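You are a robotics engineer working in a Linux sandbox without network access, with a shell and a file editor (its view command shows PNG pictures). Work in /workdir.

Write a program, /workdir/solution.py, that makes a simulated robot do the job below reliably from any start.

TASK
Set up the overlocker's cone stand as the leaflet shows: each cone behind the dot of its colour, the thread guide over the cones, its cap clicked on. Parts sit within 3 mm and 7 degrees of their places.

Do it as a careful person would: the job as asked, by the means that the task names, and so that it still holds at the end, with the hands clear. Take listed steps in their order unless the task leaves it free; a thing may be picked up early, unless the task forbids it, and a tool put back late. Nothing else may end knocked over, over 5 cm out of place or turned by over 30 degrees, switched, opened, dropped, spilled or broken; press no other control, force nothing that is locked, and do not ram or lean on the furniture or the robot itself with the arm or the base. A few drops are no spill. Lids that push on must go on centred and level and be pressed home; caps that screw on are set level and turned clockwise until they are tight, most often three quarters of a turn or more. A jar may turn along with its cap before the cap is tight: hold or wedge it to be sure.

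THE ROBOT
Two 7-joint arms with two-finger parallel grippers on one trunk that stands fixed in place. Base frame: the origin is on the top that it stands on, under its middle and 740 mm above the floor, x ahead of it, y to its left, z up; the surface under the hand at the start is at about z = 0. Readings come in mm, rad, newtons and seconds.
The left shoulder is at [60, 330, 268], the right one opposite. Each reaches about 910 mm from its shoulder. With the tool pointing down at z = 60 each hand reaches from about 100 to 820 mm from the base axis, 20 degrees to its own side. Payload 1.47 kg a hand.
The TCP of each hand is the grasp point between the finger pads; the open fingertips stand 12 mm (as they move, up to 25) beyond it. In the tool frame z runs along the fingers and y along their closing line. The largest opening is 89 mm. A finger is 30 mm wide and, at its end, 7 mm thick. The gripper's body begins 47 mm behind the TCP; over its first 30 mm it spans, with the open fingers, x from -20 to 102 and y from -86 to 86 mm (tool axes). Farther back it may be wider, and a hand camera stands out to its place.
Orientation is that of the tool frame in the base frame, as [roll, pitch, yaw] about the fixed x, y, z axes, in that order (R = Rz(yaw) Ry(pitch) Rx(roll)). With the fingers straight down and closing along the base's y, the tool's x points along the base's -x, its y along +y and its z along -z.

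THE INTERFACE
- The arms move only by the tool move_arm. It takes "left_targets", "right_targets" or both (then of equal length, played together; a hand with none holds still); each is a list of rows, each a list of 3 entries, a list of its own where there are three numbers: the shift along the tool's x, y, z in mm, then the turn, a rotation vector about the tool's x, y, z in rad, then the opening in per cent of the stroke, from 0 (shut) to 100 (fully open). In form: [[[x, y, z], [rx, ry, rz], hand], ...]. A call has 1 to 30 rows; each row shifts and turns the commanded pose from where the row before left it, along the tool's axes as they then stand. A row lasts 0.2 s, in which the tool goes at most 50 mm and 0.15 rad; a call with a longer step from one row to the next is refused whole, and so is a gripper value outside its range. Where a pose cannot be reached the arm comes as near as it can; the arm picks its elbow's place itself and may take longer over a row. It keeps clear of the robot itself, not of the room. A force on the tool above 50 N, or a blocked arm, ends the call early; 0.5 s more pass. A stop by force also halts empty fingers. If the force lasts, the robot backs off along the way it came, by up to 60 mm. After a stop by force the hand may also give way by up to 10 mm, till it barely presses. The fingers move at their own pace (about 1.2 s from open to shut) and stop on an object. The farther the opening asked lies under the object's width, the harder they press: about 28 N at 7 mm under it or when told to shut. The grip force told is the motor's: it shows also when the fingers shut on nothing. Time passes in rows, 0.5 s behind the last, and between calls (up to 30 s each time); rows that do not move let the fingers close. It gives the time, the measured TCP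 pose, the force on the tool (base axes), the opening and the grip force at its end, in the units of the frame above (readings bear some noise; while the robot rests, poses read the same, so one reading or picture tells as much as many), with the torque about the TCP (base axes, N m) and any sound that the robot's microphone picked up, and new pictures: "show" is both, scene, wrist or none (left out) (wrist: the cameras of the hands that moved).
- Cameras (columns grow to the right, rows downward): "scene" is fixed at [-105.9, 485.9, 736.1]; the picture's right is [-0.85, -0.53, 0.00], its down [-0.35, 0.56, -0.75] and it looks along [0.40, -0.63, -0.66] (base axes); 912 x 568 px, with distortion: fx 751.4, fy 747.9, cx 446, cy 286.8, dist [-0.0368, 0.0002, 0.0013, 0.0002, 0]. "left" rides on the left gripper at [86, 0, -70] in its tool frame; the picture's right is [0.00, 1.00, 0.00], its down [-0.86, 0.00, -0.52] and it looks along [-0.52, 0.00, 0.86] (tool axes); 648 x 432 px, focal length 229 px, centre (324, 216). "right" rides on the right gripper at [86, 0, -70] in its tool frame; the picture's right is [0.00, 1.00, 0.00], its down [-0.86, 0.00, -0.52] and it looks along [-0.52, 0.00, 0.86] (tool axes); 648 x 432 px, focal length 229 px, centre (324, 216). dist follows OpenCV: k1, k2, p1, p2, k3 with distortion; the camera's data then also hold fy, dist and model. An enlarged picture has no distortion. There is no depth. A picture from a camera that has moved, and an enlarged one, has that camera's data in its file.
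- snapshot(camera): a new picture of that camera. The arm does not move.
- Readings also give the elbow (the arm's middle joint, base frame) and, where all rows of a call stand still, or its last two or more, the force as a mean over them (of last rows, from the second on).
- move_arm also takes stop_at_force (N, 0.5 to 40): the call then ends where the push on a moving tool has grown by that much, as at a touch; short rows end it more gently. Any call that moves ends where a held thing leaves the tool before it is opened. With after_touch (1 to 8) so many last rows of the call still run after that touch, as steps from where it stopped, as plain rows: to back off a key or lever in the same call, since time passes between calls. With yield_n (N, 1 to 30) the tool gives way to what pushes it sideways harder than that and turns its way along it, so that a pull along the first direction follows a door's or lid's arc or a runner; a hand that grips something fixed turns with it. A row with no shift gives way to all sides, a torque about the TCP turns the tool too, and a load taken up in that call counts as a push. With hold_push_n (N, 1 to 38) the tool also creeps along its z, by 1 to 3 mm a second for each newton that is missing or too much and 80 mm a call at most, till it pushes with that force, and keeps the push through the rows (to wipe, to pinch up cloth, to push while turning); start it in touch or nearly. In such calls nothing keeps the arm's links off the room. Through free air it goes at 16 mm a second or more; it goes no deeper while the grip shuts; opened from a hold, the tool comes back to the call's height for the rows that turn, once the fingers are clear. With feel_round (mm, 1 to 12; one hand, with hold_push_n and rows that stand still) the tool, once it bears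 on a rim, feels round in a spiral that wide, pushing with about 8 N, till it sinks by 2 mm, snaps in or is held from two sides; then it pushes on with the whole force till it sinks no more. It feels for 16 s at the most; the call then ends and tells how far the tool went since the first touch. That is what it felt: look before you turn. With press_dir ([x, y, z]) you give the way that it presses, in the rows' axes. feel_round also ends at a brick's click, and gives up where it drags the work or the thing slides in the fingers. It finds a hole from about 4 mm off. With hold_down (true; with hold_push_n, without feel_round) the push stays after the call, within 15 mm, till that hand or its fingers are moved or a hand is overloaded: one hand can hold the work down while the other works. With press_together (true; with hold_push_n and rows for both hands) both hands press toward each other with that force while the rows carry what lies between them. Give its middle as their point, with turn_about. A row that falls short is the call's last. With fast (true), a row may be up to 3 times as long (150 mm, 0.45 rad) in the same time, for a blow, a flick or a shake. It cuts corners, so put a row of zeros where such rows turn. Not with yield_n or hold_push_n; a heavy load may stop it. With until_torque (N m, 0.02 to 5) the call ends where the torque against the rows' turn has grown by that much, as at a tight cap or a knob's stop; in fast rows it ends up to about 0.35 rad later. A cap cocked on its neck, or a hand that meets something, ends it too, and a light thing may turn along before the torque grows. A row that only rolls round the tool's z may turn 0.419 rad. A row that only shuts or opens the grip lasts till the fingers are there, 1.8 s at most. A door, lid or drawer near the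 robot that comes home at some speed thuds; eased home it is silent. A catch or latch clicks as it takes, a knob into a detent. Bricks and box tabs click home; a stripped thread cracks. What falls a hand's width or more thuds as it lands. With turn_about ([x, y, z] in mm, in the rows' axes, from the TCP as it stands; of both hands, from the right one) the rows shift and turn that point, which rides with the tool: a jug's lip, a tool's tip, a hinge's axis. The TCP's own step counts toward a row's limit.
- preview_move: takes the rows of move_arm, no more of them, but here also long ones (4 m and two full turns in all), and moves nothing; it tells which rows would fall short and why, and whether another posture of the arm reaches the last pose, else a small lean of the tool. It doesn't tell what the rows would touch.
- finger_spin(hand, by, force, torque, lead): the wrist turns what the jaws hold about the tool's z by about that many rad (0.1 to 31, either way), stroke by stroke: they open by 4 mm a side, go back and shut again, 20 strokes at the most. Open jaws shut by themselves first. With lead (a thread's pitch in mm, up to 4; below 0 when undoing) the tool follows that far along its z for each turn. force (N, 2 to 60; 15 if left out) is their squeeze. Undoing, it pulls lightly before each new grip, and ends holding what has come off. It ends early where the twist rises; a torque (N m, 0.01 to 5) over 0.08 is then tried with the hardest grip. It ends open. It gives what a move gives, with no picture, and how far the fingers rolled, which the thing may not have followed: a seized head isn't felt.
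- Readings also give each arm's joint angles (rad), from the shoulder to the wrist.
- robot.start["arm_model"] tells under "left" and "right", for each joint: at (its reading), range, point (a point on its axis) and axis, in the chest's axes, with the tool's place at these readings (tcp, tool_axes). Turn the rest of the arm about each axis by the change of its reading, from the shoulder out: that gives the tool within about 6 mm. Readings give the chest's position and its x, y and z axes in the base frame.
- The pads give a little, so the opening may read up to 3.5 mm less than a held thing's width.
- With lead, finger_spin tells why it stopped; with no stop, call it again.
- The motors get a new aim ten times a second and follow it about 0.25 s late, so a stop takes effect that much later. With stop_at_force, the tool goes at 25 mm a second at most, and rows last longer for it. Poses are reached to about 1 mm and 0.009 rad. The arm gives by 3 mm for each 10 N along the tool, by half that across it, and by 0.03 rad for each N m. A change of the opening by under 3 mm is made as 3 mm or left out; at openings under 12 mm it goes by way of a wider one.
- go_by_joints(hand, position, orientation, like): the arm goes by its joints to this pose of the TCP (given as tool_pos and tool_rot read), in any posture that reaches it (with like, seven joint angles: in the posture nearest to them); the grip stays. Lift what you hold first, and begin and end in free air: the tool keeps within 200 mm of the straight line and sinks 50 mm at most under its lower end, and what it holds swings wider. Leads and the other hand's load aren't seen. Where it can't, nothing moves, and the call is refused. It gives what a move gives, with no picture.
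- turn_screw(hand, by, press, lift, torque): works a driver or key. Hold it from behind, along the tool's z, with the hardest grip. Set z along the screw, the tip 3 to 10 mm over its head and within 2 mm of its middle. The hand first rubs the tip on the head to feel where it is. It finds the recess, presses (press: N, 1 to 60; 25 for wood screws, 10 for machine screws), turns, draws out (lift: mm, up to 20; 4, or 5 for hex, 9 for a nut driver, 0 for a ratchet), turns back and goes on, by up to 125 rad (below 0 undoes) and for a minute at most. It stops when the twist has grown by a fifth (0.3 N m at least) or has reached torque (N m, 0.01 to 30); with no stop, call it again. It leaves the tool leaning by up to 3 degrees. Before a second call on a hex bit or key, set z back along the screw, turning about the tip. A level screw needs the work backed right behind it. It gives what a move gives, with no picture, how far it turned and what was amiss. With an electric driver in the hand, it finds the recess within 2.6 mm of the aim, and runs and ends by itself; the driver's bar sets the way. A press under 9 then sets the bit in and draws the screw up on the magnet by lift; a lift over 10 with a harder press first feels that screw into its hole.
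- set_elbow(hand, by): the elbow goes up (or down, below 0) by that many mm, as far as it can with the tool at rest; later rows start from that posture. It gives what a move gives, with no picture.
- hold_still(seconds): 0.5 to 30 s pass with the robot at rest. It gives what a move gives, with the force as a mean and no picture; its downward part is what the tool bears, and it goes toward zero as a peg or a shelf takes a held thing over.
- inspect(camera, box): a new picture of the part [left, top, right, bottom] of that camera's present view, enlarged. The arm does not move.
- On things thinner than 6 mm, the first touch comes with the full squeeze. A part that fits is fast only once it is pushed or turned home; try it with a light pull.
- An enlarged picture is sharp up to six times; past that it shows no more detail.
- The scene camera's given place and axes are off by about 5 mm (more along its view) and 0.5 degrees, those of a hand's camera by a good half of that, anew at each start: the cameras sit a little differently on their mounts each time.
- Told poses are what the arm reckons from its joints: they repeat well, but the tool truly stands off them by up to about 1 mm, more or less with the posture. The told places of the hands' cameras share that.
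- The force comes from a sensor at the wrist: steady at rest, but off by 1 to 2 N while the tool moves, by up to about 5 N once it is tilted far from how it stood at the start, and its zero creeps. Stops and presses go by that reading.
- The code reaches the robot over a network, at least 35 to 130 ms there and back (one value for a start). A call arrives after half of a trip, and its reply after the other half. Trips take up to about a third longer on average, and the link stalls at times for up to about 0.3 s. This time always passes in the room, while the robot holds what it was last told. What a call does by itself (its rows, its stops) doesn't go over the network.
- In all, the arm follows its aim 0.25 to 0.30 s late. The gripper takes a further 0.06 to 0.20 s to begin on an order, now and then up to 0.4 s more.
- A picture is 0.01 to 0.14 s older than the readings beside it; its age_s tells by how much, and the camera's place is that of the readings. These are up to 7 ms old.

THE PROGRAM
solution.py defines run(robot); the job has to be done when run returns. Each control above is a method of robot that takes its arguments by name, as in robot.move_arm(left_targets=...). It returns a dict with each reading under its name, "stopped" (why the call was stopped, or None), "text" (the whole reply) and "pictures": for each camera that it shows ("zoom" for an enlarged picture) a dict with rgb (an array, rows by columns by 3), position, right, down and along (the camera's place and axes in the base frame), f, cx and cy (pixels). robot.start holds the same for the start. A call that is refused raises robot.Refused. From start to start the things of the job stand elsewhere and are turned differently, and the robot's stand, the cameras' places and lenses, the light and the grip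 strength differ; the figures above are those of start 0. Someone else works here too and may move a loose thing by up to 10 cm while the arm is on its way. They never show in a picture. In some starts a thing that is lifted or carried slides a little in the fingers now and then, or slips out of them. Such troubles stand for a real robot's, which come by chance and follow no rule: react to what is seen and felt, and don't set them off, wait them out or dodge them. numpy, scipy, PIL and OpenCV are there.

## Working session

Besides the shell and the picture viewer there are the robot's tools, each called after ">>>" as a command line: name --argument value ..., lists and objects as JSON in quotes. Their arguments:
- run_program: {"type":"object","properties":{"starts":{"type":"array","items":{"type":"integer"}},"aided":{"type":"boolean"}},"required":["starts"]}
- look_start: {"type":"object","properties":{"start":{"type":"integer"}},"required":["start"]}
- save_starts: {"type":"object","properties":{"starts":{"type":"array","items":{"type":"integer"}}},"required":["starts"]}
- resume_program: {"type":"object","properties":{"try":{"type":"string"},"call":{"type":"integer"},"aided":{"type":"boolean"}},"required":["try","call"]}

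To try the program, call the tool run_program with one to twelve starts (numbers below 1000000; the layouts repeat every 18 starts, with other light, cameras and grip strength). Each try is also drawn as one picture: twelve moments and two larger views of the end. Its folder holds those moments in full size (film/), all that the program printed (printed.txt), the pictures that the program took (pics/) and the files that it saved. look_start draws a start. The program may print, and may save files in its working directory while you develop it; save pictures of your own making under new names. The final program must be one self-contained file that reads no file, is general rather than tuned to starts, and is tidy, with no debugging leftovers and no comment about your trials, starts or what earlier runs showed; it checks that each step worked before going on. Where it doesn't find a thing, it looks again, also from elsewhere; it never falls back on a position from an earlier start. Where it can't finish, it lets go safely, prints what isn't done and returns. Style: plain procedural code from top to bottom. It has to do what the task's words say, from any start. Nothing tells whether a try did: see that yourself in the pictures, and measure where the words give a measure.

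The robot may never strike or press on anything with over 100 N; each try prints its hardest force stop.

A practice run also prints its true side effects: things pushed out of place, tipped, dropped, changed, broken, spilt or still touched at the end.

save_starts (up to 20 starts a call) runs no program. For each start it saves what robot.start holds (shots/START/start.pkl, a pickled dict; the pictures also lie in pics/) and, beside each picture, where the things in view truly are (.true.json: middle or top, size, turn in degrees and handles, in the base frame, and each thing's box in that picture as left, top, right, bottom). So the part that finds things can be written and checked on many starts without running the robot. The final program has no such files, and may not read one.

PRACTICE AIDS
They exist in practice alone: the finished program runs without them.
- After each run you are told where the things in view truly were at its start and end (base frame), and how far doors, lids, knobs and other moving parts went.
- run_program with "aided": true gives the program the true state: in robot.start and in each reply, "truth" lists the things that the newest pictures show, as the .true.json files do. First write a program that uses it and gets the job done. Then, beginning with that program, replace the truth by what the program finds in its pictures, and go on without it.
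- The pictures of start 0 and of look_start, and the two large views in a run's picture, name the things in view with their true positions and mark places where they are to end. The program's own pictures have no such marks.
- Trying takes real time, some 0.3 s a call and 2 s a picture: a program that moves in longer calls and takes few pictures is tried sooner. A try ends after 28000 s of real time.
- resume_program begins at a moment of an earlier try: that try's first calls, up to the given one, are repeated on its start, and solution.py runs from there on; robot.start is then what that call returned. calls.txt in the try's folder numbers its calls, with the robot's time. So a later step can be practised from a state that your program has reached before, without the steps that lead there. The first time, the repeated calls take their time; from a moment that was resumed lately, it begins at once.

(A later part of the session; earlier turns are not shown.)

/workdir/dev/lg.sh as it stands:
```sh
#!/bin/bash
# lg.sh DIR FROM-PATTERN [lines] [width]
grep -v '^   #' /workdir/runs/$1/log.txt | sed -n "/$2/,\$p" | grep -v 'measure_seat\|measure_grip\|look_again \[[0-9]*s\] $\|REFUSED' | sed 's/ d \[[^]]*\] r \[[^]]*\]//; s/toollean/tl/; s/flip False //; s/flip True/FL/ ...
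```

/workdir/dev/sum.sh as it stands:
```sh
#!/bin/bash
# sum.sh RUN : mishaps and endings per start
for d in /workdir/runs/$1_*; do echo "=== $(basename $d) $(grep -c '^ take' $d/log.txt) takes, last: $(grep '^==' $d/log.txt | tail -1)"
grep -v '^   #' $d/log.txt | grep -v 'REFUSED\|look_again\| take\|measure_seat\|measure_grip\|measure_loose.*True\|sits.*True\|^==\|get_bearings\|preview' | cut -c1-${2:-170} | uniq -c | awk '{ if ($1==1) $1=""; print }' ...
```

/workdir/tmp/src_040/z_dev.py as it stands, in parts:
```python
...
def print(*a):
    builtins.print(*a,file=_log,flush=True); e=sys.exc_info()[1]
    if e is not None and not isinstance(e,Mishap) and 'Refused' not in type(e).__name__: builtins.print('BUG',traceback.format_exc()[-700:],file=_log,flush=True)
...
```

>>> run_program --starts '[198,199,200,201,202,203,204,205]'

```text
start 198: the program ran to its end; ended at 1099 s after 744 calls; force stops 0; side effects: none; picture: runs/043_start198/film.png
truly, at the start (base frame, mm): spool pin middle [182.0, 173.0, 59.0], turned -90.0 degrees; felt cushion middle [29.0, -429.0, 5.0], turned -20.0 degrees; cone holder middle [282.0, -415.0, 28.0], turned -90.0 degrees; yellow overlock cone middle [372.0, 45.0, 65.0], turned -90.0 degrees; spool pin middle [182.0, 121.0, 59.0], turned -90.0 degrees; felt cushion middle [39.0, -582.0, 5.0], turned 136.0 degrees; cone holder middle [327.0, -611.0, 28.0], turned -95.0 degrees; green overlock cone middle [272.0, 145.0, 65.0], turned -90.0 degrees; spool pin middle [182.0, 69.0, 59.0], turned -90.0 degrees; felt cushion middle [235.0, -604.0, 14.0], turned -71.0 degrees; cone holder middle [353.0, -419.0, 28.0], turned -76.0 degrees; blue overlock cone middle [372.0, 145.0, 65.0], turned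 -90.0 degrees; spool pin middle [182.0, 17.0, 59.0], turned -90.0 degrees; felt cushion middle [282.0, -503.0, 14.0], turned -90.0 degrees; cone holder middle [350.0, -526.0, 28.0], turned -109.0 degrees; red overlock cone middle [272.0, 45.0, 65.0], turned -90.0 degrees
truly, at the end (base frame, mm): spool pin middle [207.0, -87.0, 63.0], turned -168.0 degrees; felt cushion middle [207.0, -314.0, 36.0], turned -76.0 degrees; yellow overlock cone middle [208.0, -87.0, 97.0], turned -80.0 degrees; spool pin middle [207.0, -162.0, 63.0], turned -110.0 degrees; felt cushion middle [207.0, -162.0, 36.0], turned 162.0 degrees; green overlock cone middle [206.0, -161.0, 97.0], turned -148.0 degrees; blue overlock cone middle [207.0, -238.0, 97.0], turned -130.0 degrees; felt cushion middle [208.0, -238.0, 36.0], turned 28.0 degrees; red overlock cone middle [208.0, -313.0, 97.0], turned -170.0 degrees; thick mast middle [256.0, -200.0, 100.0], turned -180.0 degrees; thin mast middle [252.0, -200.0, 212.0], turned -90.0 degrees; thread guide middle [227.0, -199.0, 250.0], turned -90.0 degrees; mast cap middle [250.0, -200.0, 268.0], turned -22.0 degrees

start 199: the program ran to its end; ended at 1049 s after 736 calls; force stops 0; side effects: none; picture: runs/043_start199/film.png
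truly, at the start (base frame, mm): spool pin middle [182.0, 173.0, 59.0], turned -90.0 degrees; felt cushion middle [170.0, -639.0, 12.0], turned 140.0 degrees; cone holder middle [282.0, -415.0, 28.0], turned -90.0 degrees; yellow overlock cone middle [372.0, 45.0, 65.0], turned -90.0 degrees; spool pin middle [182.0, 121.0, 59.0], turned -90.0 degrees; felt cushion middle [190.0, -503.0, 14.0], turned -90.0 degrees; cone holder middle [276.0, -621.0, 28.0], turned -75.0 degrees; green overlock cone middle [272.0, 145.0, 65.0], turned -90.0 degrees; spool pin middle [182.0, 69.0, 59.0], turned -90.0 degrees; cone holder middle [390.0, -382.0, 28.0], turned -23.0 degrees; blue overlock cone middle [383.0, 143.0, 65.0], turned -63.0 degrees; spool pin middle [182.0, 17.0, 59.0], turned -90.0 degrees; felt cushion middle [314.0, -515.0, 14.0], turned 109.0 degrees; cone holder middle [414.0, -514.0, 28.0], turned -49.0 degrees; red overlock cone middle [272.0, 45.0, 65.0], turned -90.0 degrees; thick mast middle [357.0, -35.0, 92.0], turned -90.0 degrees
truly, at the end (base frame, mm): spool pin middle [207.0, -86.0, 63.0], turned -170.0 degrees; felt cushion middle [207.0, -314.0, 36.0], turned 99.0 degrees; yellow overlock cone middle [206.0, -86.0, 97.0], turned -80.0 degrees; spool pin middle [207.0, -162.0, 63.0], turned -110.0 degrees; felt cushion middle [207.0, -238.0, 36.0], turned -19.0 degrees; green overlock cone middle [207.0, -163.0, 97.0], turned -119.0 degrees; felt cushion middle [208.0, -162.0, 36.0], turned -108.0 degrees; blue overlock cone middle [208.0, -237.0, 97.0], turned -173.0 degrees; felt cushion middle [208.0, -86.0, 36.0], turned -95.0 degrees; red overlock cone middle [208.0, -314.0, 97.0], turned -170.0 degrees; thick mast middle [256.0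, -200.0, 100.0], turned -180.0 degrees; thin mast middle [252.0, -200.0, 212.0], turned -90.0 degrees; thread guide middle [227.0, -200.0, 250.0], turned -90.0 degrees; mast cap middle [249.0, -200.0, 268.0], turned 33.0 degrees

start 200: the program ran to its end; ended at 877 s after 642 calls; force stops 0; side effects: none; picture: runs/043_start200/film.png
truly, at the start (base frame, mm): spool pin middle [232.0, 323.0, 59.0], turned -90.0 degrees; felt cushion middle [201.0, -264.0, 14.0], turned -123.0 degrees; cone holder middle [332.0, -265.0, 28.0], turned -90.0 degrees; yellow overlock cone middle [422.0, 195.0, 65.0], turned -90.0 degrees; spool pin middle [232.0, 271.0, 59.0], turned -90.0 degrees; felt cushion middle [71.0, -427.0, 5.0], turned -59.0 degrees; cone holder middle [347.0, -450.0, 28.0], turned 148.0 degrees; green overlock cone middle [307.0, 289.0, 65.0], turned -173.0 degrees; spool pin middle [232.0, 219.0, 59.0], turned -90.0 degrees; felt cushion middle [260.0, -462.0, 14.0], turned 77.0 degrees; cone holder middle [401.0, -283.0, 28.0], turned -123.0 degrees; blue overlock cone middle [422.0, 295.0, 65.0], turned -90.0 degrees; spool pin middle [232.0, 167.0, 59.0], turned -90.0 degrees; felt cushion middle [332.0, -353.0, 14.0], turned -90.0 degrees; cone holder middle [468.0, -299.0, 28.0], turned 89.0 degrees; red overlock cone middle [322.0, 195.0, 65.0], turned -90.0 degrees
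truly, at the end (base frame, mm): felt cushion middle [258.0, -87.0, 36.0], turned -176.0 degrees; yellow overlock cone middle [258.0, 64.0, 97.0], turned -100.0 degrees; felt cushion middle [257.0, -163.0, 36.0], turned 168.0 degrees; green overlock cone middle [257.0, -13.0, 97.0], turned 137.0 degrees; felt cushion middle [257.0, -11.0, 36.0], turned -153.0 degrees; blue overlock cone middle [256.0, -88.0, 97.0], turned -70.0 degrees; felt cushion middle [257.0, 64.0, 36.0], turned -53.0 degrees; red overlock cone middle [258.0, -164.0, 97.0], turned -70.0 degrees; thick mast middle [306.0, -50.0, 100.0], turned 180.0 degrees; thin mast middle [302.0, -50.0, 212.0], turned -90.0 degrees; thread guide middle [277.0, -49.0, 250.0], turned -91.0 degrees; mast cap middle [299.0, -50.0, 268.0], turned -30.0 degrees

start 201: the program ran to its end; ended at 955 s after 648 calls; force stops 0; side effects: none; picture: runs/043_start201/film.png
truly, at the start (base frame, mm): spool pin middle [232.0, 173.0, 59.0], turned -90.0 degrees; felt cushion middle [253.0, -477.0, 14.0], turned -4.0 degrees; cone holder middle [326.0, -431.0, 28.0], turned -76.0 degrees; yellow overlock cone middle [422.0, 45.0, 65.0], turned -90.0 degrees; spool pin middle [232.0, 121.0, 59.0], turned -90.0 degrees; felt cushion middle [126.0, -497.0, 5.0], turned -77.0 degrees; cone holder middle [332.0, -591.0, 28.0], turned -90.0 degrees; green overlock cone middle [322.0, 145.0, 65.0], turned -90.0 degrees; spool pin middle [232.0, 69.0, 59.0], turned -90.0 degrees; felt cushion middle [109.0, -624.0, 5.0], turned 19.0 degrees; cone holder middle [404.0, -428.0, 28.0], turned 45.0 degrees; blue overlock cone middle [422.0, 145.0, 65.0], turned -90.0 degrees; spool pin middle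 [232.0, 17.0, 59.0], turned -90.0 degrees; felt cushion middle [332.0, -503.0, 14.0], turned -90.0 degrees; cone holder middle [400.0, -528.0, 28.0], turned -68.0 degrees; red overlock cone middle [322.0, 45.0, 65.0], turned -90.0 degrees
truly, at the end (base frame, mm): spool pin middle [257.0, -86.0, 63.0], turned -91.0 degrees; felt cushion middle [257.0, -315.0, 36.0], turned 63.0 degrees; cone holder middle [257.0, -238.0, 60.0], turned -46.0 degrees; yellow overlock cone middle [257.0, -86.0, 97.0], turned -80.0 degrees; spool pin middle [257.0, -162.0, 63.0], turned -90.0 degrees; cone holder middle [257.0, -86.0, 60.0], turned -19.0 degrees; green overlock cone middle [257.0, -163.0, 97.0], turned -130.0 degrees; spool pin middle [257.0, -238.0, 63.0], turned 120.0 degrees; felt cushion middle [258.0, -86.0, 36.0], turned -140.0 degrees; cone holder middle [257.0, -314.0, 60.0], turned 35.0 degrees; spool pin middle [257.0, -314.0, 63.0], turned -120.0 degrees; felt cushion middle [257.0, -163.0, 36.0], turned -82.0 degrees; cone holder middle [257.0, -162.0, 60.0], turned -48.0 degrees; red overlock cone middle [257.0, -314.0, 97.0], turned 150.0 degrees; thick mast middle [306.0, -200.0, 100.0], turned 180.0 degrees; thin mast middle [303.0, -200.0, 212.0], turned -90.0 degrees

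start 202: the program ran to its end; ended at 950 s after 674 calls; force stops 0; side effects: none; picture: runs/043_start202/film.png
truly, at the start (base frame, mm): spool pin middle [232.0, 173.0, 59.0], turned -90.0 degrees; felt cushion middle [235.0, -445.0, 14.0], turned 105.0 degrees; cone holder middle [329.0, -436.0, 28.0], turned 113.0 degrees; yellow overlock cone middle [422.0, 45.0, 65.0], turned -90.0 degrees; spool pin middle [232.0, 121.0, 59.0], turned -90.0 degrees; felt cushion middle [109.0, -513.0, 5.0], turned -170.0 degrees; cone holder middle [371.0, -597.0, 28.0], turned -26.0 degrees; green overlock cone middle [322.0, 145.0, 65.0], turned -90.0 degrees; spool pin middle [232.0, 69.0, 59.0], turned -90.0 degrees; felt cushion middle [251.0, -528.0, 14.0], turned -153.0 degrees; cone holder middle [406.0, -438.0, 28.0], turned -163.0 degrees; blue overlock cone middle [422.0, 145.0, 65.0], turned -90.0 degrees; spool pin middle [232.0, 17.0, 59.0], turned -90.0 degrees; felt cushion middle [346.0, -510.0, 14.0], turned 15.0 degrees; cone holder middle [484.0, -617.0, 25.0], turned -88.0 degrees; red overlock cone middle [322.0, 45.0, 65.0], turned -90.0 degrees
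truly, at the end (base frame, mm): spool pin middle [257.0, -86.0, 63.0], turned -180.0 degrees; felt cushion middle [257.0, -314.0, 36.0], turned -124.0 degrees; cone holder middle [258.0, -238.0, 60.0], turned 113.0 degrees; yellow overlock cone middle [256.0, -85.0, 97.0], turned -80.0 degrees; spool pin middle [257.0, -162.0, 63.0], turned -100.0 degrees; felt cushion middle [257.0, -238.0, 36.0], turned -140.0 degrees; cone holder middle [257.0, -85.0, 60.0], turned 64.0 degrees; green overlock cone middle [257.0, -163.0, 97.0], turned -130.0 degrees; spool pin middle [257.0, -238.0, 63.0], turned 119.0 degrees; felt cushion middle [256.0, -86.0, 36.0], turned 87.0 degrees; cone holder middle [258.0, -162.0, 60.0], turned -23.0 degrees; blue overlock cone middle [258.0, -239.0, 97.0], turned -130.0 degrees; spool pin middle [257.0, -314.0, 63.0], turned -120.0 degrees; felt cushion middle [257.0, -162.0, 36.0], turned 75.0 degrees; red overlock cone middle [257.0, -313.0, 97.0], turned 150.0 degrees; thick mast middle [306.0, -200.0, 100.0], turned 180.0 degrees

start 203: the program ran to its end; ended at 954 s after 675 calls; force stops 0; side effects: none; picture: runs/043_start203/film.png
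truly, at the start (base frame, mm): spool pin middle [232.0, 173.0, 59.0], turned -90.0 degrees; felt cushion middle [115.0, -435.0, 5.0], turned 23.0 degrees; cone holder middle [312.0, -435.0, 28.0], turned 71.0 degrees; yellow overlock cone middle [408.0, 34.0, 65.0], turned -123.0 degrees; spool pin middle [232.0, 121.0, 59.0], turned -90.0 degrees; felt cushion middle [239.0, -612.0, 14.0], turned 158.0 degrees; cone holder middle [332.0, -591.0, 28.0], turned -90.0 degrees; green overlock cone middle [322.0, 145.0, 65.0], turned -90.0 degrees; spool pin middle [232.0, 69.0, 59.0], turned -90.0 degrees; felt cushion middle [37.0, -571.0, 5.0], turned 167.0 degrees; cone holder middle [424.0, -391.0, 28.0], turned 176.0 degrees; blue overlock cone middle [437.0, 136.0, 65.0], turned 14.0 degrees; spool pin middle [232.0, 17.0, 59.0], turned -90.0 degrees; felt cushion middle [350.0, -523.0, 14.0], turned -77.0 degrees; cone holder middle [415.0, -639.0, 26.0], turned 83.0 degrees; red overlock cone middle [322.0, 45.0, 65.0], turned -90.0 degrees
truly, at the end (base frame, mm): spool pin middle [257.0, -162.0, 63.0], turned -89.0 degrees; felt cushion middle [257.0, -314.0, 36.0], turned -178.0 degrees; cone holder middle [257.0, -162.0, 60.0], turned 111.0 degrees; yellow overlock cone middle [257.0, -87.0, 97.0], turned -124.0 degrees; spool pin middle [257.0, -86.0, 63.0], turned -170.0 degrees; felt cushion middle [257.0, -86.0, 36.0], turned -93.0 degrees; cone holder middle [257.0, -85.0, 60.0], turned 30.0 degrees; green overlock cone middle [257.0, -162.0, 97.0], turned -140.0 degrees; spool pin middle [257.0, -238.0, 63.0], turned 120.0 degrees; felt cushion middle [257.0, -238.0, 36.0], turned 179.0 degrees; cone holder middle [257.0, -238.0, 60.0], turned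 116.0 degrees; blue overlock cone middle [257.0, -239.0, 97.0], turned 63.0 degrees; spool pin middle [257.0, -314.0, 63.0], turned -120.0 degrees; felt cushion middle [258.0, -161.0, 36.0], turned -22.0 degrees; cone holder middle [258.0, -314.0, 60.0], turned 49.0 degrees; red overlock cone middle [257.0, -314.0, 97.0], turned -120.0 degrees

start 204: the program ran to its end; ended at 925 s after 652 calls; force stops 0; side effects: none; picture: runs/043_start204/film.png
truly, at the start (base frame, mm): spool pin middle [232.0, 373.0, 59.0], turned -90.0 degrees; felt cushion middle [111.0, -203.0, 5.0], turned -23.0 degrees; cone holder middle [377.0, -218.0, 28.0], turned 78.0 degrees; yellow overlock cone middle [422.0, 245.0, 65.0], turned -90.0 degrees; spool pin middle [232.0, 321.0, 59.0], turned -90.0 degrees; felt cushion middle [240.0, -303.0, 14.0], turned -90.0 degrees; cone holder middle [350.0, -329.0, 28.0], turned -143.0 degrees; green overlock cone middle [322.0, 345.0, 65.0], turned -90.0 degrees; spool pin middle [232.0, 269.0, 59.0], turned -90.0 degrees; felt cushion middle [272.0, -425.0, 14.0], turned -118.0 degrees; cone holder middle [441.0, -209.0, 28.0], turned -94.0 degrees; blue overlock cone middle [436.0, 333.0, 65.0], turned 116.0 degrees; spool pin middle [232.0, 217.0, 59.0], turned -90.0 degrees; felt cushion middle [479.0, -372.0, 12.0], turned 89.0 degrees; cone holder middle [424.0, -303.0, 28.0], turned -90.0 degrees; red overlock cone middle [322.0, 245.0, 65.0], turned -90.0 degrees
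truly, at the end (base frame, mm): felt cushion middle [257.0, -114.0, 36.0], turned -134.0 degrees; yellow overlock cone middle [257.0, 114.0, 97.0], turned -90.0 degrees; felt cushion middle [258.0, -38.0, 36.0], turned 171.0 degrees; green overlock cone middle [259.0, 38.0, 97.0], turned -70.0 degrees; felt cushion middle [256.0, 38.0, 36.0], turned -46.0 degrees; blue overlock cone middle [257.0, -39.0, 97.0], turned 105.0 degrees; felt cushion middle [257.0, 114.0, 36.0], turned -153.0 degrees; red overlock cone middle [258.0, -113.0, 97.0], turned -120.0 degrees; thick mast middle [306.0, 0.0, 100.0], turned -180.0 degrees; thin mast middle [302.0, 0.0, 212.0], turned -90.0 degrees; thread guide middle [277.0, 1.0, 250.0], turned -90.0 degrees; mast cap middle [300.0, 0.0, 268.0], turned -4.0 degrees

start 205: the program ran to its end; ended at 1135 s after 788 calls; force stops 0; side effects: none; picture: runs/043_start205/film.png
truly, at the start (base frame, mm): spool pin middle [232.0, 173.0, 59.0], turned -90.0 degrees; felt cushion middle [178.0, -425.0, 11.0], turned -57.0 degrees; cone holder middle [332.0, -415.0, 28.0], turned -90.0 degrees; yellow overlock cone middle [422.0, 45.0, 65.0], turned -90.0 degrees; spool pin middle [232.0, 121.0, 59.0], turned -90.0 degrees; felt cushion middle [146.0, -518.0, 5.0], turned -70.0 degrees; cone holder middle [321.0, -572.0, 28.0], turned -46.0 degrees; green overlock cone middle [322.0, 145.0, 65.0], turned -90.0 degrees; spool pin middle [232.0, 69.0, 59.0], turned -90.0 degrees; felt cushion middle [176.0, -621.0, 11.0], turned 134.0 degrees; cone holder middle [424.0, -415.0, 28.0], turned -90.0 degrees; blue overlock cone middle [420.0, 125.0, 65.0], turned -94.0 degrees; spool pin middle [232.0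, 17.0, 59.0], turned -90.0 degrees; felt cushion middle [325.0, -489.0, 14.0], turned -156.0 degrees; cone holder middle [466.0, -546.0, 28.0], turned 105.0 degrees; red overlock cone middle [322.0, 45.0, 65.0], turned -90.0 degrees
truly, at the end (base frame, mm): spool pin middle [256.0, -86.0, 63.0], turned -90.0 degrees; felt cushion middle [257.0, -314.0, 36.0], turned 136.0 degrees; cone holder middle [258.0, -314.0, 60.0], turned -89.0 degrees; spool pin middle [257.0, -162.0, 63.0], turned -89.0 degrees; felt cushion middle [258.0, -237.0, 36.0], turned -89.0 degrees; cone holder middle [256.0, -86.0, 60.0], turned 53.0 degrees; spool pin middle [257.0, -238.0, 63.0], turned 120.0 degrees; felt cushion middle [257.0, -161.0, 36.0], turned -68.0 degrees; cone holder middle [258.0, -238.0, 60.0], turned -140.0 degrees; spool pin middle [257.0, -314.0, 63.0], turned -120.0 degrees; felt cushion middle [257.0, -86.0, 36.0], turned -116.0 degrees; cone holder middle [258.0, -161.0, 60.0], turned 175.0 degrees; red overlock cone middle [257.0, -314.0, 97.0], turned 161.0 degrees; thick mast middle [306.0, -200.0, 100.0], turned -180.0 degrees; thin mast middle [302.0, -200.0, 212.0], turned -90.0 degrees; thread guide middle [277.0, -200.0, 250.0], turned -90.0 degrees
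```

```bash
cd /workdir && export OMP_NUM_THREADS=1 OPENBLAS_NUM_THREADS=1 && dev/sum.sh 043 && python3 dev/ends.py 043; cat dev/ends.py
```

```text
=== 043_start198 23 takes, last: == cap 0 real 1348 cpu 161
 cone 3: it slipped out of the fingers
 v086 look_around [22s] +cone/g(270,140,60) s0.43
 The cone stand is set up.
=== 043_start199 25 takes, last: == cap 0 real 1232 cpu 130
 felt 4: the fingers did not close on it as they should
 v024 look_around [14s] -felt(313,-514,14) s0.64 +felt(236,-576,14) s0.47 +felt(-3,-349,24) L0.91 s0.31
 The cone stand is set up.
=== 043_start200 21 takes, last: == cap 0 real 1098 cpu 107
 The cone stand is set up.
=== 043_start201 22 takes, last: == cap 0 real 1070 cpu 95
 The cone stand is set up.
=== 043_start202 22 takes, last: == cap 0 real 1128 cpu 101
 felt 4: the fingers met something on the way down
 v024 look_around [8s] -felt(251,-528,14) s0.63 +felt(252,-559,14) s0.51
 The cone stand is set up.
=== 043_start203 22 takes, last: == cap 0 real 1130 cpu 120
 holder 1: the fingers did not close on it as they should
 v062 look_around [10s] -holder(415,-639,26) L0.40 s0.68 +holder(337,-686,19) s0.50
 The cone stand is set up.
=== 043_start204 21 takes, last: == cap 0 real 1116 cpu 108
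 holder 2: the fingers did not close on it as they should
 v054 look_around [2s] -holder(441,-209,28) s0.74 +holder(424,-293,28) s0.57
 The cone stand is set up.
=== 043_start205 26 takes, last: == cap 0 real 1319 cpu 131
 felt 4: it slipped out of the fingers
 v024 look_around [5s] +felt(325,-489,14) s0.50
 felt 1: it slipped out of the fingers
 v047 sits [0s] felt(258,-316,35) s0.09 d [ 0.1 -1.3 -0. ] r [0. 0. 0.] False
 felt 1: it does not sit in its place
 v048 look_around [5s] +felt(233,-493,14) s0.61
 holder 1: it slipped out of the fingers
 v071 look_around [2s] +holder(330,-413,28) s0.70
 The cone stand is set up.
import sys,glob,cv2,numpy as np
ims=[]
for d in sorted(glob.glob('/workdir/runs/%s_*'%sys.argv[1])):
    F=sorted(glob.glob(d+'/pics/*.png')+glob.glob(d+'/pics/*.jpg'),key=lambda f:int(f.split('/')[-1].split('_')[0])); im=cv2.resize(cv2.imread(F[-1]),(389,259),interpolation=cv2.INTER_AREA)
    cv2.putText(im,d.split('_')[-1],(5,22),0,.7,(255,0,255),2); ims.append(im)
while len(ims)%4: ims.append(ims[0]*0)
cv2.imwrite('/workdir/tmp/m.png',np.vstack([np.hstack(ims[i:i+4]) for i in range(0,len(ims),4)]))
```

View /workdir/tmp/m.png

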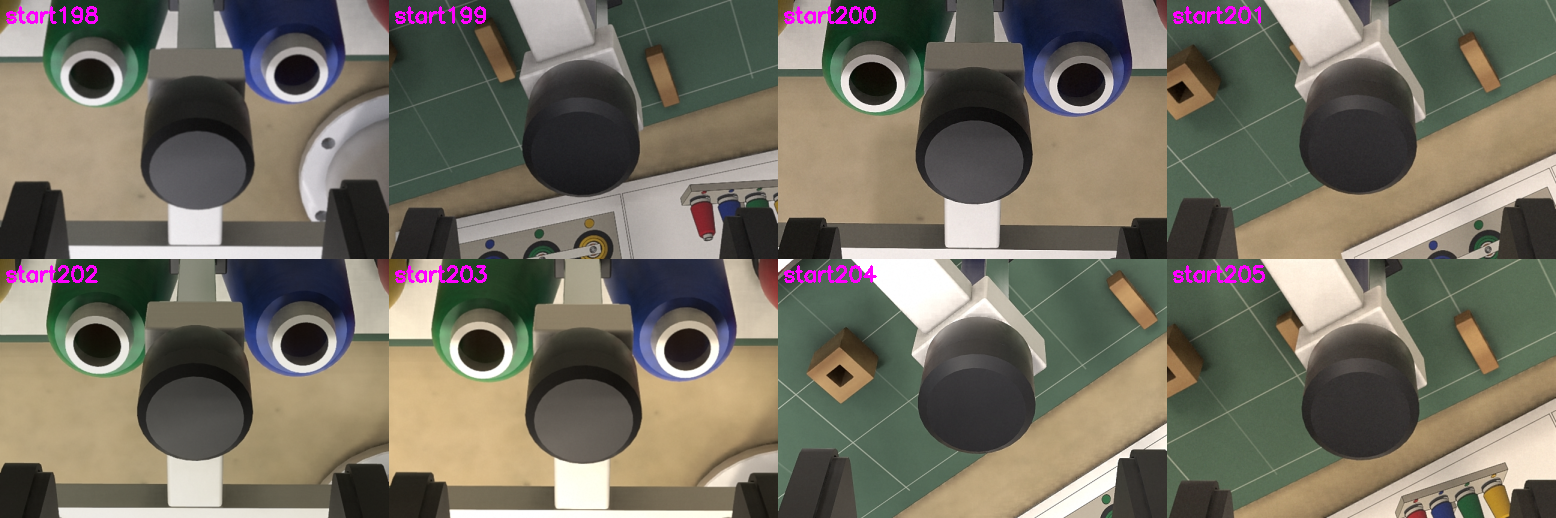

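```bash
cd /workdir && for d in runs/043_start*; do echo $d $(grep -c "snap" $d/log.txt) $(grep "snap" $d/log.txt | tail -1 | cut -c1-200); done; dev/lg.sh 043_start205 '== felt 0' 60 170; dev/lg.sh 043_start198 '== cone 2' 40 170
```

```text
runs/043_start198 1 #736 1089s r m [ 254.5 -198. 289.7] F [ 0.9 -0.4 15.2] w 23.7 27.8 [16] {'heard': 'snap'}
runs/043_start199 1 #728 1040s r m [ 251.8 -198.3 286.7] F [-1.7 -0.2 16.8] w 23.6 27.6 [16] {'heard': 'snap'}
runs/043_start200 1 #634 869s r m [299.2 -49.5 287.9] F [-0.2 0. -0.8] w 23.9 28.3 [5] stopped in row 4 (right hand): touch; the {'heard': 'snap'}
runs/043_start201 1 #640 946s r m [ 303.5 -199.2 286.5] F [-1. 0.5 15.6] w 24.0 22.7 [16] {'heard': 'snap'}
runs/043_start202 1 #666 941s r m [ 299.9 -200.3 288.5] F [-0.7 0.4 -0.8] w 24.1 28.2 [5] stopped in row 4 (right hand): touch; the {'heard': 'snap'}
runs/043_start203 1 #667 945s r m [ 299.9 -199.2 288.9] F [-0.6 -1.4 -2.1] w 23.7 28.3 [5] stopped in row 3 (right hand): touch; the {'heard': 'snap'}
runs/043_start204 1 #644 914s r m [300.8 1.9 287.6] F [ 0.3 -0.2 15.2] w 24.0 26.6 [16] {'heard': 'snap'}
runs/043_start205 1 #780 1126s r m [ 300.7 -199.6 287.7] F [ 0.1 -0.4 1.5] w 23.9 28.0 [5] stopped in row 3 (right hand): touch; the {'heard': 'snap'}
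== felt 0 real 695 cpu 100
 take felt(179,-425,11) L0.23 s0.58 right cost 76 FL stop [ 230.7 -493.6 8.6] L0.0 tl 0.10 pitch -0.30 
 v041 loose [0s] felt(179,-426,11) L0.24 s0.68 True
 take felt(231,-494,14) s0.45 right cost 7 FL put tl 0.00 pitch -0.00 
 v044 loose [0s] felt(231,-493,14) s0.61 True
felt 1: it slipped out of the fingers
 v047 sits [0s] felt(258,-316,35) s0.09 False
felt 1: it does not sit in its place
 v048 look_around [5s] +felt(233,-493,14) s0.61
 take felt(233,-493,14) s0.61 right cost 11 FL put tl 0.00 pitch -0.00 
 v050 loose [0s] felt(232,-494,14) s0.60 True
 v053 sits [0s] felt(257,-314,35) s0.71 True
== holder 3 real 815 cpu 110
 take holder(321,-572,28) s0.70 right cost 9 put tl 0.00 pitch -0.00 
 v055 loose [0s] holder(322,-573,28) s0.72 True
 v058 sits [0s] holder(258,-86,59) s0.70 True
== holder 2 real 858 cpu 112
 take holder(466,-546,28) s0.64 right cost 6 put tl 0.00 pitch -0.00 
 v060 loose [0s] holder(466,-546,28) s0.69 True
 v063 sits [0s] holder(258,-162,59) s0.73 True
== holder 1 real 895 cpu 113
 take holder(424,-415,28) s0.56 right cost 21 FL put tl 0.00 pitch -0.00 
 v065 loose [0s] holder(425,-416,28) s0.75 True
 v068 sits [0s] holder(258,-238,59) s0.70 True
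== holder 0 real 938 cpu 115
 take holder(332,-415,28) s0.69 right cost 16 FL put tl 0.00 pitch -0.00 
 v070 loose [0s] holder(332,-416,28) s0.67 True
holder 1: it slipped out of the fingers
 v071 look_around [2s] +holder(330,-413,28) s0.70
 take holder(330,-413,28) s0.70 right cost 21 FL put tl 0.00 pitch -0.00 
 v073 loose [0s] holder(329,-414,28) s0.67 True
 v076 sits [0s] holder(258,-314,59) s0.70 True
== cone 0 real 1008 cpu 118
 take cone/r(323,43,60) s0.55 right cost 18 FL put tl 0.00 pitch -0.00 
 v078 loose [0s] cone/r(322,45,60) s0.81 True
 v085 sits [0s] cone/r(258,-314,91) s0.81 True
== cone 1 real 1059 cpu 120
 take cone/b(420,123,60) s0.58 right cost 15 put tl 0.01 pitch -0.00 
 v087 loose [0s] cone/b(421,125,60) s0.74 True
 v094 sits [0s] cone/b(258,-239,91) s0.80 True
== cone 2 real 1113 cpu 123
 take cone/g(323,145,60) s0.56 right cost 4 put tl 0.00 pitch -0.00 
 v096 loose [0s] cone/g(323,145,60) s0.77 True
 v103 sits [0s] cone/g(258,-163,91) s0.80 True
== cone 3 real 1155 cpu 125
 take cone/y(422,44,60) s0.50 right cost 5 put tl 0.01 pitch -0.00 
 v105 loose [0s] cone/y(423,45,60) s0.80 True
 v112 sits [0s] cone/y(258,-86,91) s0.80 True
== thick mast 0 real 1224 cpu 127
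 take thick mast(407,-37,76) s0.51 right cost 3 put tl 0.00 pitch -0.00 
 v114 loose [0s] thick mast(408,-34,76) s0.76 True
 v119 sits [0s] thick mast(308,-200,84) s0.74 True
== thin mast 0 real 1260 cpu 129
 take thin mast(357,-354,52) s0.44 right cost 3 put tl 0.00 pitch -0.00 
 v121 loose [0s] thin mast(359,-355,52) s0.71 True
 v126 sits [0s] thin mast(308,-200,197) s0.71 True
== guide 0 real 1288 cpu 130
 take guide(387,-201,25) s0.66 right cost 6 put tl 0.01 pitch 0.00 
 v128 loose [0s] guide(388,-200,26) s0.79 True
 v131 sits [0s] guide(251,-200,243) L0.10 s0.71 True
== cone 2 real 1062 cpu 129
 take cone/g(272,144,60) s0.49 right cost 11 put tl 0.01 pitch -0.00 
 v085 loose [0s] cone/g(273,144,60) s0.60 True
cone 3: it slipped out of the fingers
 v086 look_around [22s] +cone/g(270,140,60) s0.43
 take cone/g(270,140,60) s0.43 right cost 10 put tl 0.01 pitch -0.00 
 v088 loose [0s] cone/g(270,141,60) s0.66 True
 v095 sits [0s] cone/g(207,-160,91) s0.69 True
== cone 3 real 1171 cpu 154
 take cone/y(372,43,60) s0.56 right cost 4 put tl 0.01 pitch -0.00 
 v097 loose [0s] cone/y(373,45,60) s0.75 True
 v106 sits [0s] cone/y(208,-87,91) s0.71 True
== thick mast 0 real 1251 cpu 157
 take thick mast(356,-37,77) s0.53 right cost 3 put tl 0.00 pitch -0.00 
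 v108 loose [0s] thick mast(358,-35,76) s0.70 True
 v113 sits [0s] thick mast(258,-200,84) s0.70 True
== thin mast 0 real 1286 cpu 158
 take thin mast(306,-353,52) s0.39 right cost 15 put tl 0.01 pitch -0.00 
 v115 loose [0s] thin mast(309,-355,52) s0.66 True
 v120 sits [0s] thin mast(258,-201,197) s0.66 True
== guide 0 real 1319 cpu 160
 take guide(337,-201,26) s0.64 right cost 7 put tl 0.01 pitch 0.00 
 v122 loose [0s] guide(339,-200,26) s0.67 True
 v125 sits [0s] guide(203,-200,243) L0.10 s0.63 True
== cap 0 real 1348 cpu 161
 take cap(373,-592,19) s0.40 right cost 14 put tl 0.00 pitch -0.00 
 v127 loose [1s] cap(375,-591,19) s0.66 True
 v128 loose [1s] cap(374,-593,19) s0.65 True
 v131 sits [0s] cap(251,-200,267) s0.79 True
The cone stand is set up.
```

```bash
cd /workdir && ls runs/043_start205 | grep -v pkl; ls runs/043_start205/film; python3 -c "
import cv2
im=cv2.imread('runs/043_start205/film.png');print(im.shape)"; cat runs/043_start205/printed.txt | tail -5
```

```text
calls.txt
film
film.png
log.txt
pics
printed.txt
solution.py
00_0s.png
01_42s.png
02_106s.png
03_136s.png
04_194s.png
05_282s.png
06_391s.png
07_539s.png
08_742s.png
09_870s.png
10_1018s.png
11_1135s.png
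(1000, 1280, 3)
```

View /workdir/runs/043_start205/film.png

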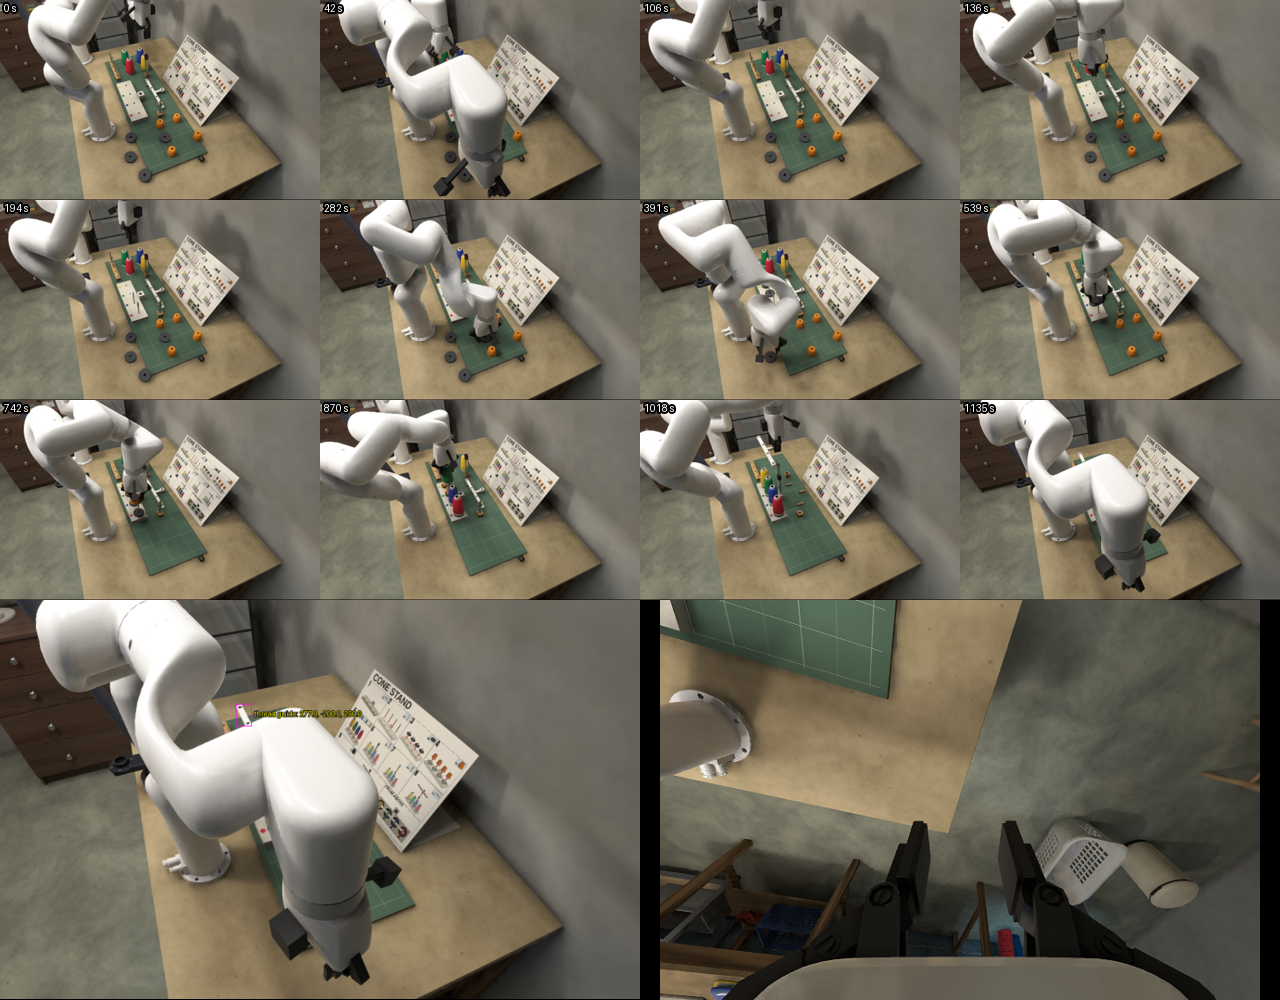

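```bash
cd /workdir && rm -rf tmp/src_043 && cp -r src tmp/src_043 && ./build.sh final && cp solution.py tmp/final_044.py && grep -nE "open\(|pickle|truth|debug|TODO|start [0-9]|trial" solution.py; python3 -m pyflakes solution.py 2>/dev/null | head; cat src/a_parts.py
```

```text
2023 ../solution.py
884:        trials = [thing(item.kind, change_in(shift(*middle(item)), (0, 0, 0, *axis * step * count)) @ item.pose)
886:        for trial in trials:
887:            land(job, trial)
888:        item.pose = min(trials, key=lambda trial: moved(trial.pose, SKINS[item.kind])[:, 2].mean()).pose
931:        trial = thing(item.kind, shift(*centre) @ turn(*tilt) @ shift(*-centre) @ guess)
933:            trial.pose = shift(*sight / sight[2] * 15) @ trial.pose
934:        settle(job, views, trial, 10, True, True)
935:        if 0.36 < trial.score < 0.65:
936:            settle(job, views, trial, 4, True, True)
937:        if trial.score > to_beat:
938:            item.pose, item.score, to_beat = trial.pose, trial.score, trial.score
939:        if trial.score > 0.6:
948:            trial = thing(item.kind, spot @ turn(z=yaw) @ rest)
949:            land(job, trial)
950:            settle(job, views, trial, 10, True)
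951:            if trial.score > to_beat:
952:                item.pose, item.score, to_beat = trial.pose, trial.score, trial.score
1000:        trials = [thing(kind, pose, colour) for pose in poses]
1001:        shown = [(item, near, item.pose) for item in trials if (near := best_views(job, views, item))]
1010:            if may_lean and not any(other.score > 0.52 and overlap(item, other) for other in trials):
1017:        for item in sorted(trials, key=lambda item: -item.score):
1242:    trials = [thing(rod.kind, shift(*size * ahead) @ rod.pose) for size in (0, -3, 3, -6, 6)]
1243:    for trial in trials:
1245:        trial.score = fit(views, trial, beside(job, rod), trial.pose @ shift(z=10), slack) - 0.03 * (trial is not trials[0])
1246:    best = max(trials, key=lambda trial: trial.score)
1300:    def trial(handicap, change, slack, span):
1307:    trials = [trial(0.002 * z, (0, 0, z, 0, 0, 0), (0.4, 1, 4, *tight), (0, 2.4, 7)) for z in (0, 11, 22)]
1308:    trials += [trial(0.05, (x, 0, 1, 0, 0, 0), (3, 1, 0.3, *tight), (2.4, 2.4, 0)) for x in (-5, 0, 5)]
1310:        trials += [trial(0.04, (0, 0, 0, 0, swing, 0), (0.4, 1, 1, *tight), (0, 2.4, 2.4)) for swing in (-0.1, -0.05, 0.05, 0.1)]
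1312:        trials.append(trial(0, np.zeros(6), loose, (6, 0, 12)))
1313:    if max(held.score for held in trials) < 0.55 and (jolted or not in_line):
1314:        trials += [trial(0.1 + 0.05 * in_line, (0, 0, 0, 0, swing, 0), loose, (18, 0, 14)) for swing in (0, 0.2, -0.2, 0.45, -0.45)]
1315:    held = max(trials, key=lambda held: held.score)
1323:    trials = [thing('pin', pivot @ turn(*tilt) @ shift(z=-10)) for tilt in [(0, 0, 0), *disc(0.04, 0)[::5]]]
1324:    for trial in trials:
1325:        trial.score = fit(views, trial, others, pivot, (0.4, 0.4, 0.1, 0.02, 0.02, 0))
1326:    best = max(trials, key=lambda trial: trial.score - 0.3 * lean(trial.pose))
"""Sets up the overlocker's cone stand in the order of its leaflet.

Every part goes through the same round: find it with a hand camera, measure it from close by,
take it, measure it in the fingers, measure its seat, ease it in by feel, and look at the result.
Lengths are in mm and angles in rad. A pose is a 4 x 4 matrix in the base frame; a part's own
frame has its origin in the middle of its foot and z along its axis.
"""
from itertools import permutations, product
from types import SimpleNamespace

import cv2
import numpy as np
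from scipy.optimize import least_squares
from scipy.spatial import ConvexHull, KDTree
from scipy.spatial.transform import Rotation


class Mishap(Exception):
    """A move or a check went wrong; the step is taken up again from a fresh look."""


# ---------------------------------------------------------------- poses

def shift(x=0.0, y=0.0, z=0.0):
    pose = np.eye(4)
    pose[:3, 3] = x, y, z
    return pose


def turn(x=0.0, y=0.0, z=0.0):
    pose = np.eye(4)
    pose[:3, :3] = cv2.Rodrigues(np.array([x, y, z], float))[0]
    return pose


def inverse(pose):
    return np.linalg.inv(pose)


def moved(pose, points):
    return np.asarray(points, float) @ pose[:3, :3].T + pose[:3, 3]


def unit(vector):
    return vector / (np.linalg.norm(vector, axis=-1, keepdims=True) + 1e-9)


def wrapped(angle):
    return (angle + np.pi) % (2 * np.pi) - np.pi


def apart(one, other):
    """The level distance between two poses."""
    return np.linalg.norm(one[:2, 3] - other[:2, 3])


def lean(pose):
    return np.arccos(np.clip(pose[2, 2], -1, 1))


def heading(pose):
    return np.arctan2(-pose[0, 1], pose[1, 1])


# ---------------------------------------------------------------- the parts

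def disc(radius, z, x=0.0, y=0.0):
    angles = np.linspace(0, 2 * np.pi, 40, endpoint=False)
    return np.c_[x + radius * np.cos(angles), y + radius * np.sin(angles), np.full(40, z)]


def oblong(length, width, z, x=0.0, y=0.0):
    corners = np.array([[1, 1], [-1, 1], [-1, -1], [1, -1]]) * [length / 2, width / 2] + [x, y]
    return np.c_[corners, np.full(4, z)]


def turned(*profile):
    """A convex round body from (radius, height) pairs."""
    return [disc(radius, z) for radius, z in profile]


def block(length, width, bottom, top, x=0.0, y=0.0):
    return [oblong(length, width, bottom, x, y), oblong(length, width, top, x, y)]


PLATE = 22.0                                # thickness of the stand's base plate
SLOTS = (-114.0, -38.0, 38.0, 114.0)        # the pins' places along the plate
DOT = -40.0                                 # from a pin to its coloured dot
SOCKET = 50.0                               # from the row of pins to the mast
RACK = (-78.0, -26.0, 26.0, 78.0)           # the pins' places along their rack
REST = 12.0                                 # the height of the rests that the guide comes on
DOUBTFUL = 0.45                             # a fit that scores less may be a shadow or a stain
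COLOURS = ('red', 'blue', 'green', 'yellow')

# Each shape is a list of convex bodies from the bottom up, each with the edges on its end faces.
SHAPES = {
    'column': [(turned((46, 0), (46, 300)), [])],
    'mat': [(block(278, 858, 0, 9), [oblong(278, 858, 9)])],
    'plate': [(block(86, 304, 0, PLATE, -7),
               [oblong(86, 304, PLATE, -7)] + [disc(radius, PLATE, x, y) for radius, x in ((4.3, 0), (7, DOT))
                                               for y in SLOTS]),
              (block(32, 36, 0, 40, 52), [oblong(32, 36, 40, 52), oblong(14.6, 14.6, 40, SOCKET)])],
    'rack': [(block(30, 200, 0, 21), [oblong(30, 200, 21)] + [disc(4.4, 21, 0, y) for y in RACK])],
    'low block': [(block(28, 28, 0, 24), [oblong(28, 28, 24)])],
    'tall block': [(block(28, 28, 0, 30), [oblong(28, 28, 30)])],
    'rests': [(block(36, 10, 0, REST, x, y), []) for x, y in ((0, 0), (-50, 84), (-50, -84))],
    'pin': [(turned((2.8, 0), (3.95, 1.8), (3.95, 98.2), (2.8, 100)), [disc(2.8, 0), disc(2.8, 100)])],
    'felt': [(turned((26, 0), (26.9, 1), (26.9, 9), (26, 10)), [disc(26, 10), disc(5.9, 10)])],
    'holder': [(turned((21, 0), (16.9, 33.6), (13, 38)), [disc(21, 0), disc(6.5, 0), disc(13, 38), disc(4.45, 38)])],
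    'cone': [(turned((26.4, 0), (28.9, 15.5), (20.8, 97.4), (17.4, 102)), []),
             (turned((12.9, 102), (11.75, 112)), [disc(11.75, 112), disc(8.6, 112)])],
    'thick mast': [([oblong(11.2, 11.2, 0)] + block(13.8, 13.8, 3, 136), []),
                   (block(17.5, 17.5, 136, 165), [oblong(17.5, 17.5, 165), oblong(10.6, 10.6, 165)])],
    'thin mast': [([oblong(7.2, 7.2, 0)] + block(9.8, 9.8, 3, 86), []),
                  (block(17.7, 17.7, 86, 89), [oblong(17.7, 17.7, 89)]),
                  (block(9.8, 9.8, 89, 101.5), [oblong(9.8, 9.8, 101.5)]),
                  (turned((4, 101.5), (4, 111.4), (2.9, 114)), [disc(2.9, 114)])],
    'guide': [(block(14, 248, 0, 10, -SOCKET), [oblong(14, 248, z, -SOCKET) for z in (0, 10)]),
              (block(32, 14, 0, 10, -27), []),
              (block(22, 22, 0, 14), [oblong(size, size, z) for size in (22, 10.4) for z in (0, 14)])],
    'cap': [(turned((11.8, 0), (11.8, 17.5), (9.9, 20)), [disc(11.8, 0), disc(5.6, 0), disc(11.8, 17.5), disc(9.9, 20)])],
}

# How a part is handled. height: its length; sides: in how many ways it fits (0 if it is round);
# tips: where on it the fingertips go; width: what it measures there; waist and girth: the same when it
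# is found lying; widest: the most that a good grip reads; wide or narrow, and squeeze: the openings
# before and in the grip; depth: how far it slides from the mouth of its seat to the bottom; short: how
# far above the bottom it is let go; gaps: from how high over the mouth it is lined up.
HANDLING = {
    'pin': SimpleNamespace(height=100, sides=0, tips=56, width=8, waist=30, girth=8, widest=11,
                           wide=30, narrow=15, squeeze=0, depth=18, short=0, gaps=[30]),
    'felt': SimpleNamespace(height=10, sides=0, tips=0.5, width=50, waist=0.5, girth=50, widest=56,
                            wide=68, narrow=60, squeeze=49, depth=82, short=16, gaps=[55]),
    'holder': SimpleNamespace(height=38, sides=0, tips=14, width=38, waist=8, girth=38, widest=45,
                              wide=56, narrow=48, squeeze=0, depth=72, short=0, gaps=[50]),
    'cone': SimpleNamespace(height=112, sides=0, tips=62, width=48, waist=52, girth=49, widest=56,
                            wide=66, narrow=57, squeeze=0, depth=72, short=0, gaps=[85]),
    'thick mast': SimpleNamespace(height=165, sides=4, tips=127, width=18, waist=78, girth=14, widest=20.5,
                                  wide=40, narrow=24, squeeze=0, depth=31.7, short=0, gaps=[60, 15]),
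    'thin mast': SimpleNamespace(height=114, sides=4, tips=92, width=10, waist=33, girth=14, widest=12.5,
                                 wide=32, narrow=18, squeeze=0, depth=27, short=0, gaps=[45, 9]),
    'guide': SimpleNamespace(height=14, sides=1, tips=2, width=22, waist=2, girth=22, widest=25,
                             wide=44, narrow=28, squeeze=0, depth=25, short=0, gaps=[45]),
    'cap': SimpleNamespace(height=20, sides=0, tips=5, width=24, waist=2, girth=23, widest=27,
                           wide=42, narrow=30, squeeze=0, depth=11, short=0, gaps=[35]),
    'fingertips': SimpleNamespace(sides=0, width=0, wide=0, narrow=0),
}
STANDS_ALONE = ('felt', 'holder', 'cone', 'guide', 'cap')
COMES_IN = {'pin': 'rack', 'thick mast': 'tall block', 'thin mast': 'low block', 'guide': 'rests'}
RESTS_ON = {'pin': 'plate', 'felt': 'pin', 'holder': 'pin', 'cone': 'plate',
            'thick mast': 'plate', 'thin mast': 'thick mast', 'guide': 'thin mast', 'cap': 'thin mast'}
FOOT = {'pin': 4, 'felt': 18, 'holder': 28, 'cone': 32,         # how high over the foot of what it rests on
        'thick mast': 8.3, 'thin mast': 138, 'guide': 89, 'cap': 103}
SAG = np.array([-6, 0, 0, 0, -0.1, 0])      # how the guide's weight leans it within the play of the masts


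def thing(kind, pose, colour=None, score=0.0):
    return SimpleNamespace(kind=kind, pose=pose, colour=colour, score=score)


def middle(item):
    """The middle of a thing's main body."""
    return moved(item.pose, MIDDLES[item.kind])


def end_for_end(item):
    return item.pose @ shift(z=HANDLING[item.kind].height) @ turn(x=np.pi)


def forget(job, item):
    job.things = [other for other in job.things if other is not item]


def like_things(job):
    """The loose parts of the kind that is wanted now."""
    return [item for item in job.things if (item.kind, item.colour) == job.wanted]


def seat_of(job, kind, slot):
    """Where a part's foot belongs."""
    if RESTS_ON[kind] != 'plate':
        return job.fitted[RESTS_ON[kind], slot].pose @ shift(z=FOOT[kind])
    return job.plate.pose @ (shift(SOCKET, 0, FOOT[kind]) if kind == 'thick mast' else shift(0, SLOTS[slot], FOOT[kind]))


def along_edges(ring, spacing):
    """Points along a closed line, at most about `spacing` from each other."""
    sides = np.roll(ring, -1, axis=0) - ring
    counts = np.ceil(np.linalg.norm(sides, axis=1) / spacing).astype(int)
    side = np.repeat(np.arange(len(ring)), counts)
    share = (np.arange(len(side)) - (np.cumsum(counts) - counts)[side]) / counts[side]
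    return ring[side] + share[:, None] * sides[side]


def skin(kind):
    """Points all over a shape's sides and wide round ends, for keeping clear of it."""
    points = []
    for rings, _ in SHAPES[kind]:
        points += [ring[::4] * [0.55, 0.55, 1] for ring in (rings[0], rings[-1]) if len(ring) > 4 and ring[0, 0] > 20]
        for low, high in zip(rings, rings[1:]):
            for ring in np.linspace(low, high, 2 + int((high[0, 2] - low[0, 2]) / 12)):
                points.append(along_edges(ring, 8) if len(ring) == 4 else ring[::2])
    return np.vstack(points)


SKINS = {kind: skin(kind) for kind in SHAPES}
CORNERS = {kind: np.vstack([ring for rings, _ in shape for ring in rings]) for kind, shape in SHAPES.items()}
MIDDLES = {kind: (shape[0][0][0] + shape[0][0][-1]).mean(axis=0) / 2 for kind, shape in SHAPES.items()}
```

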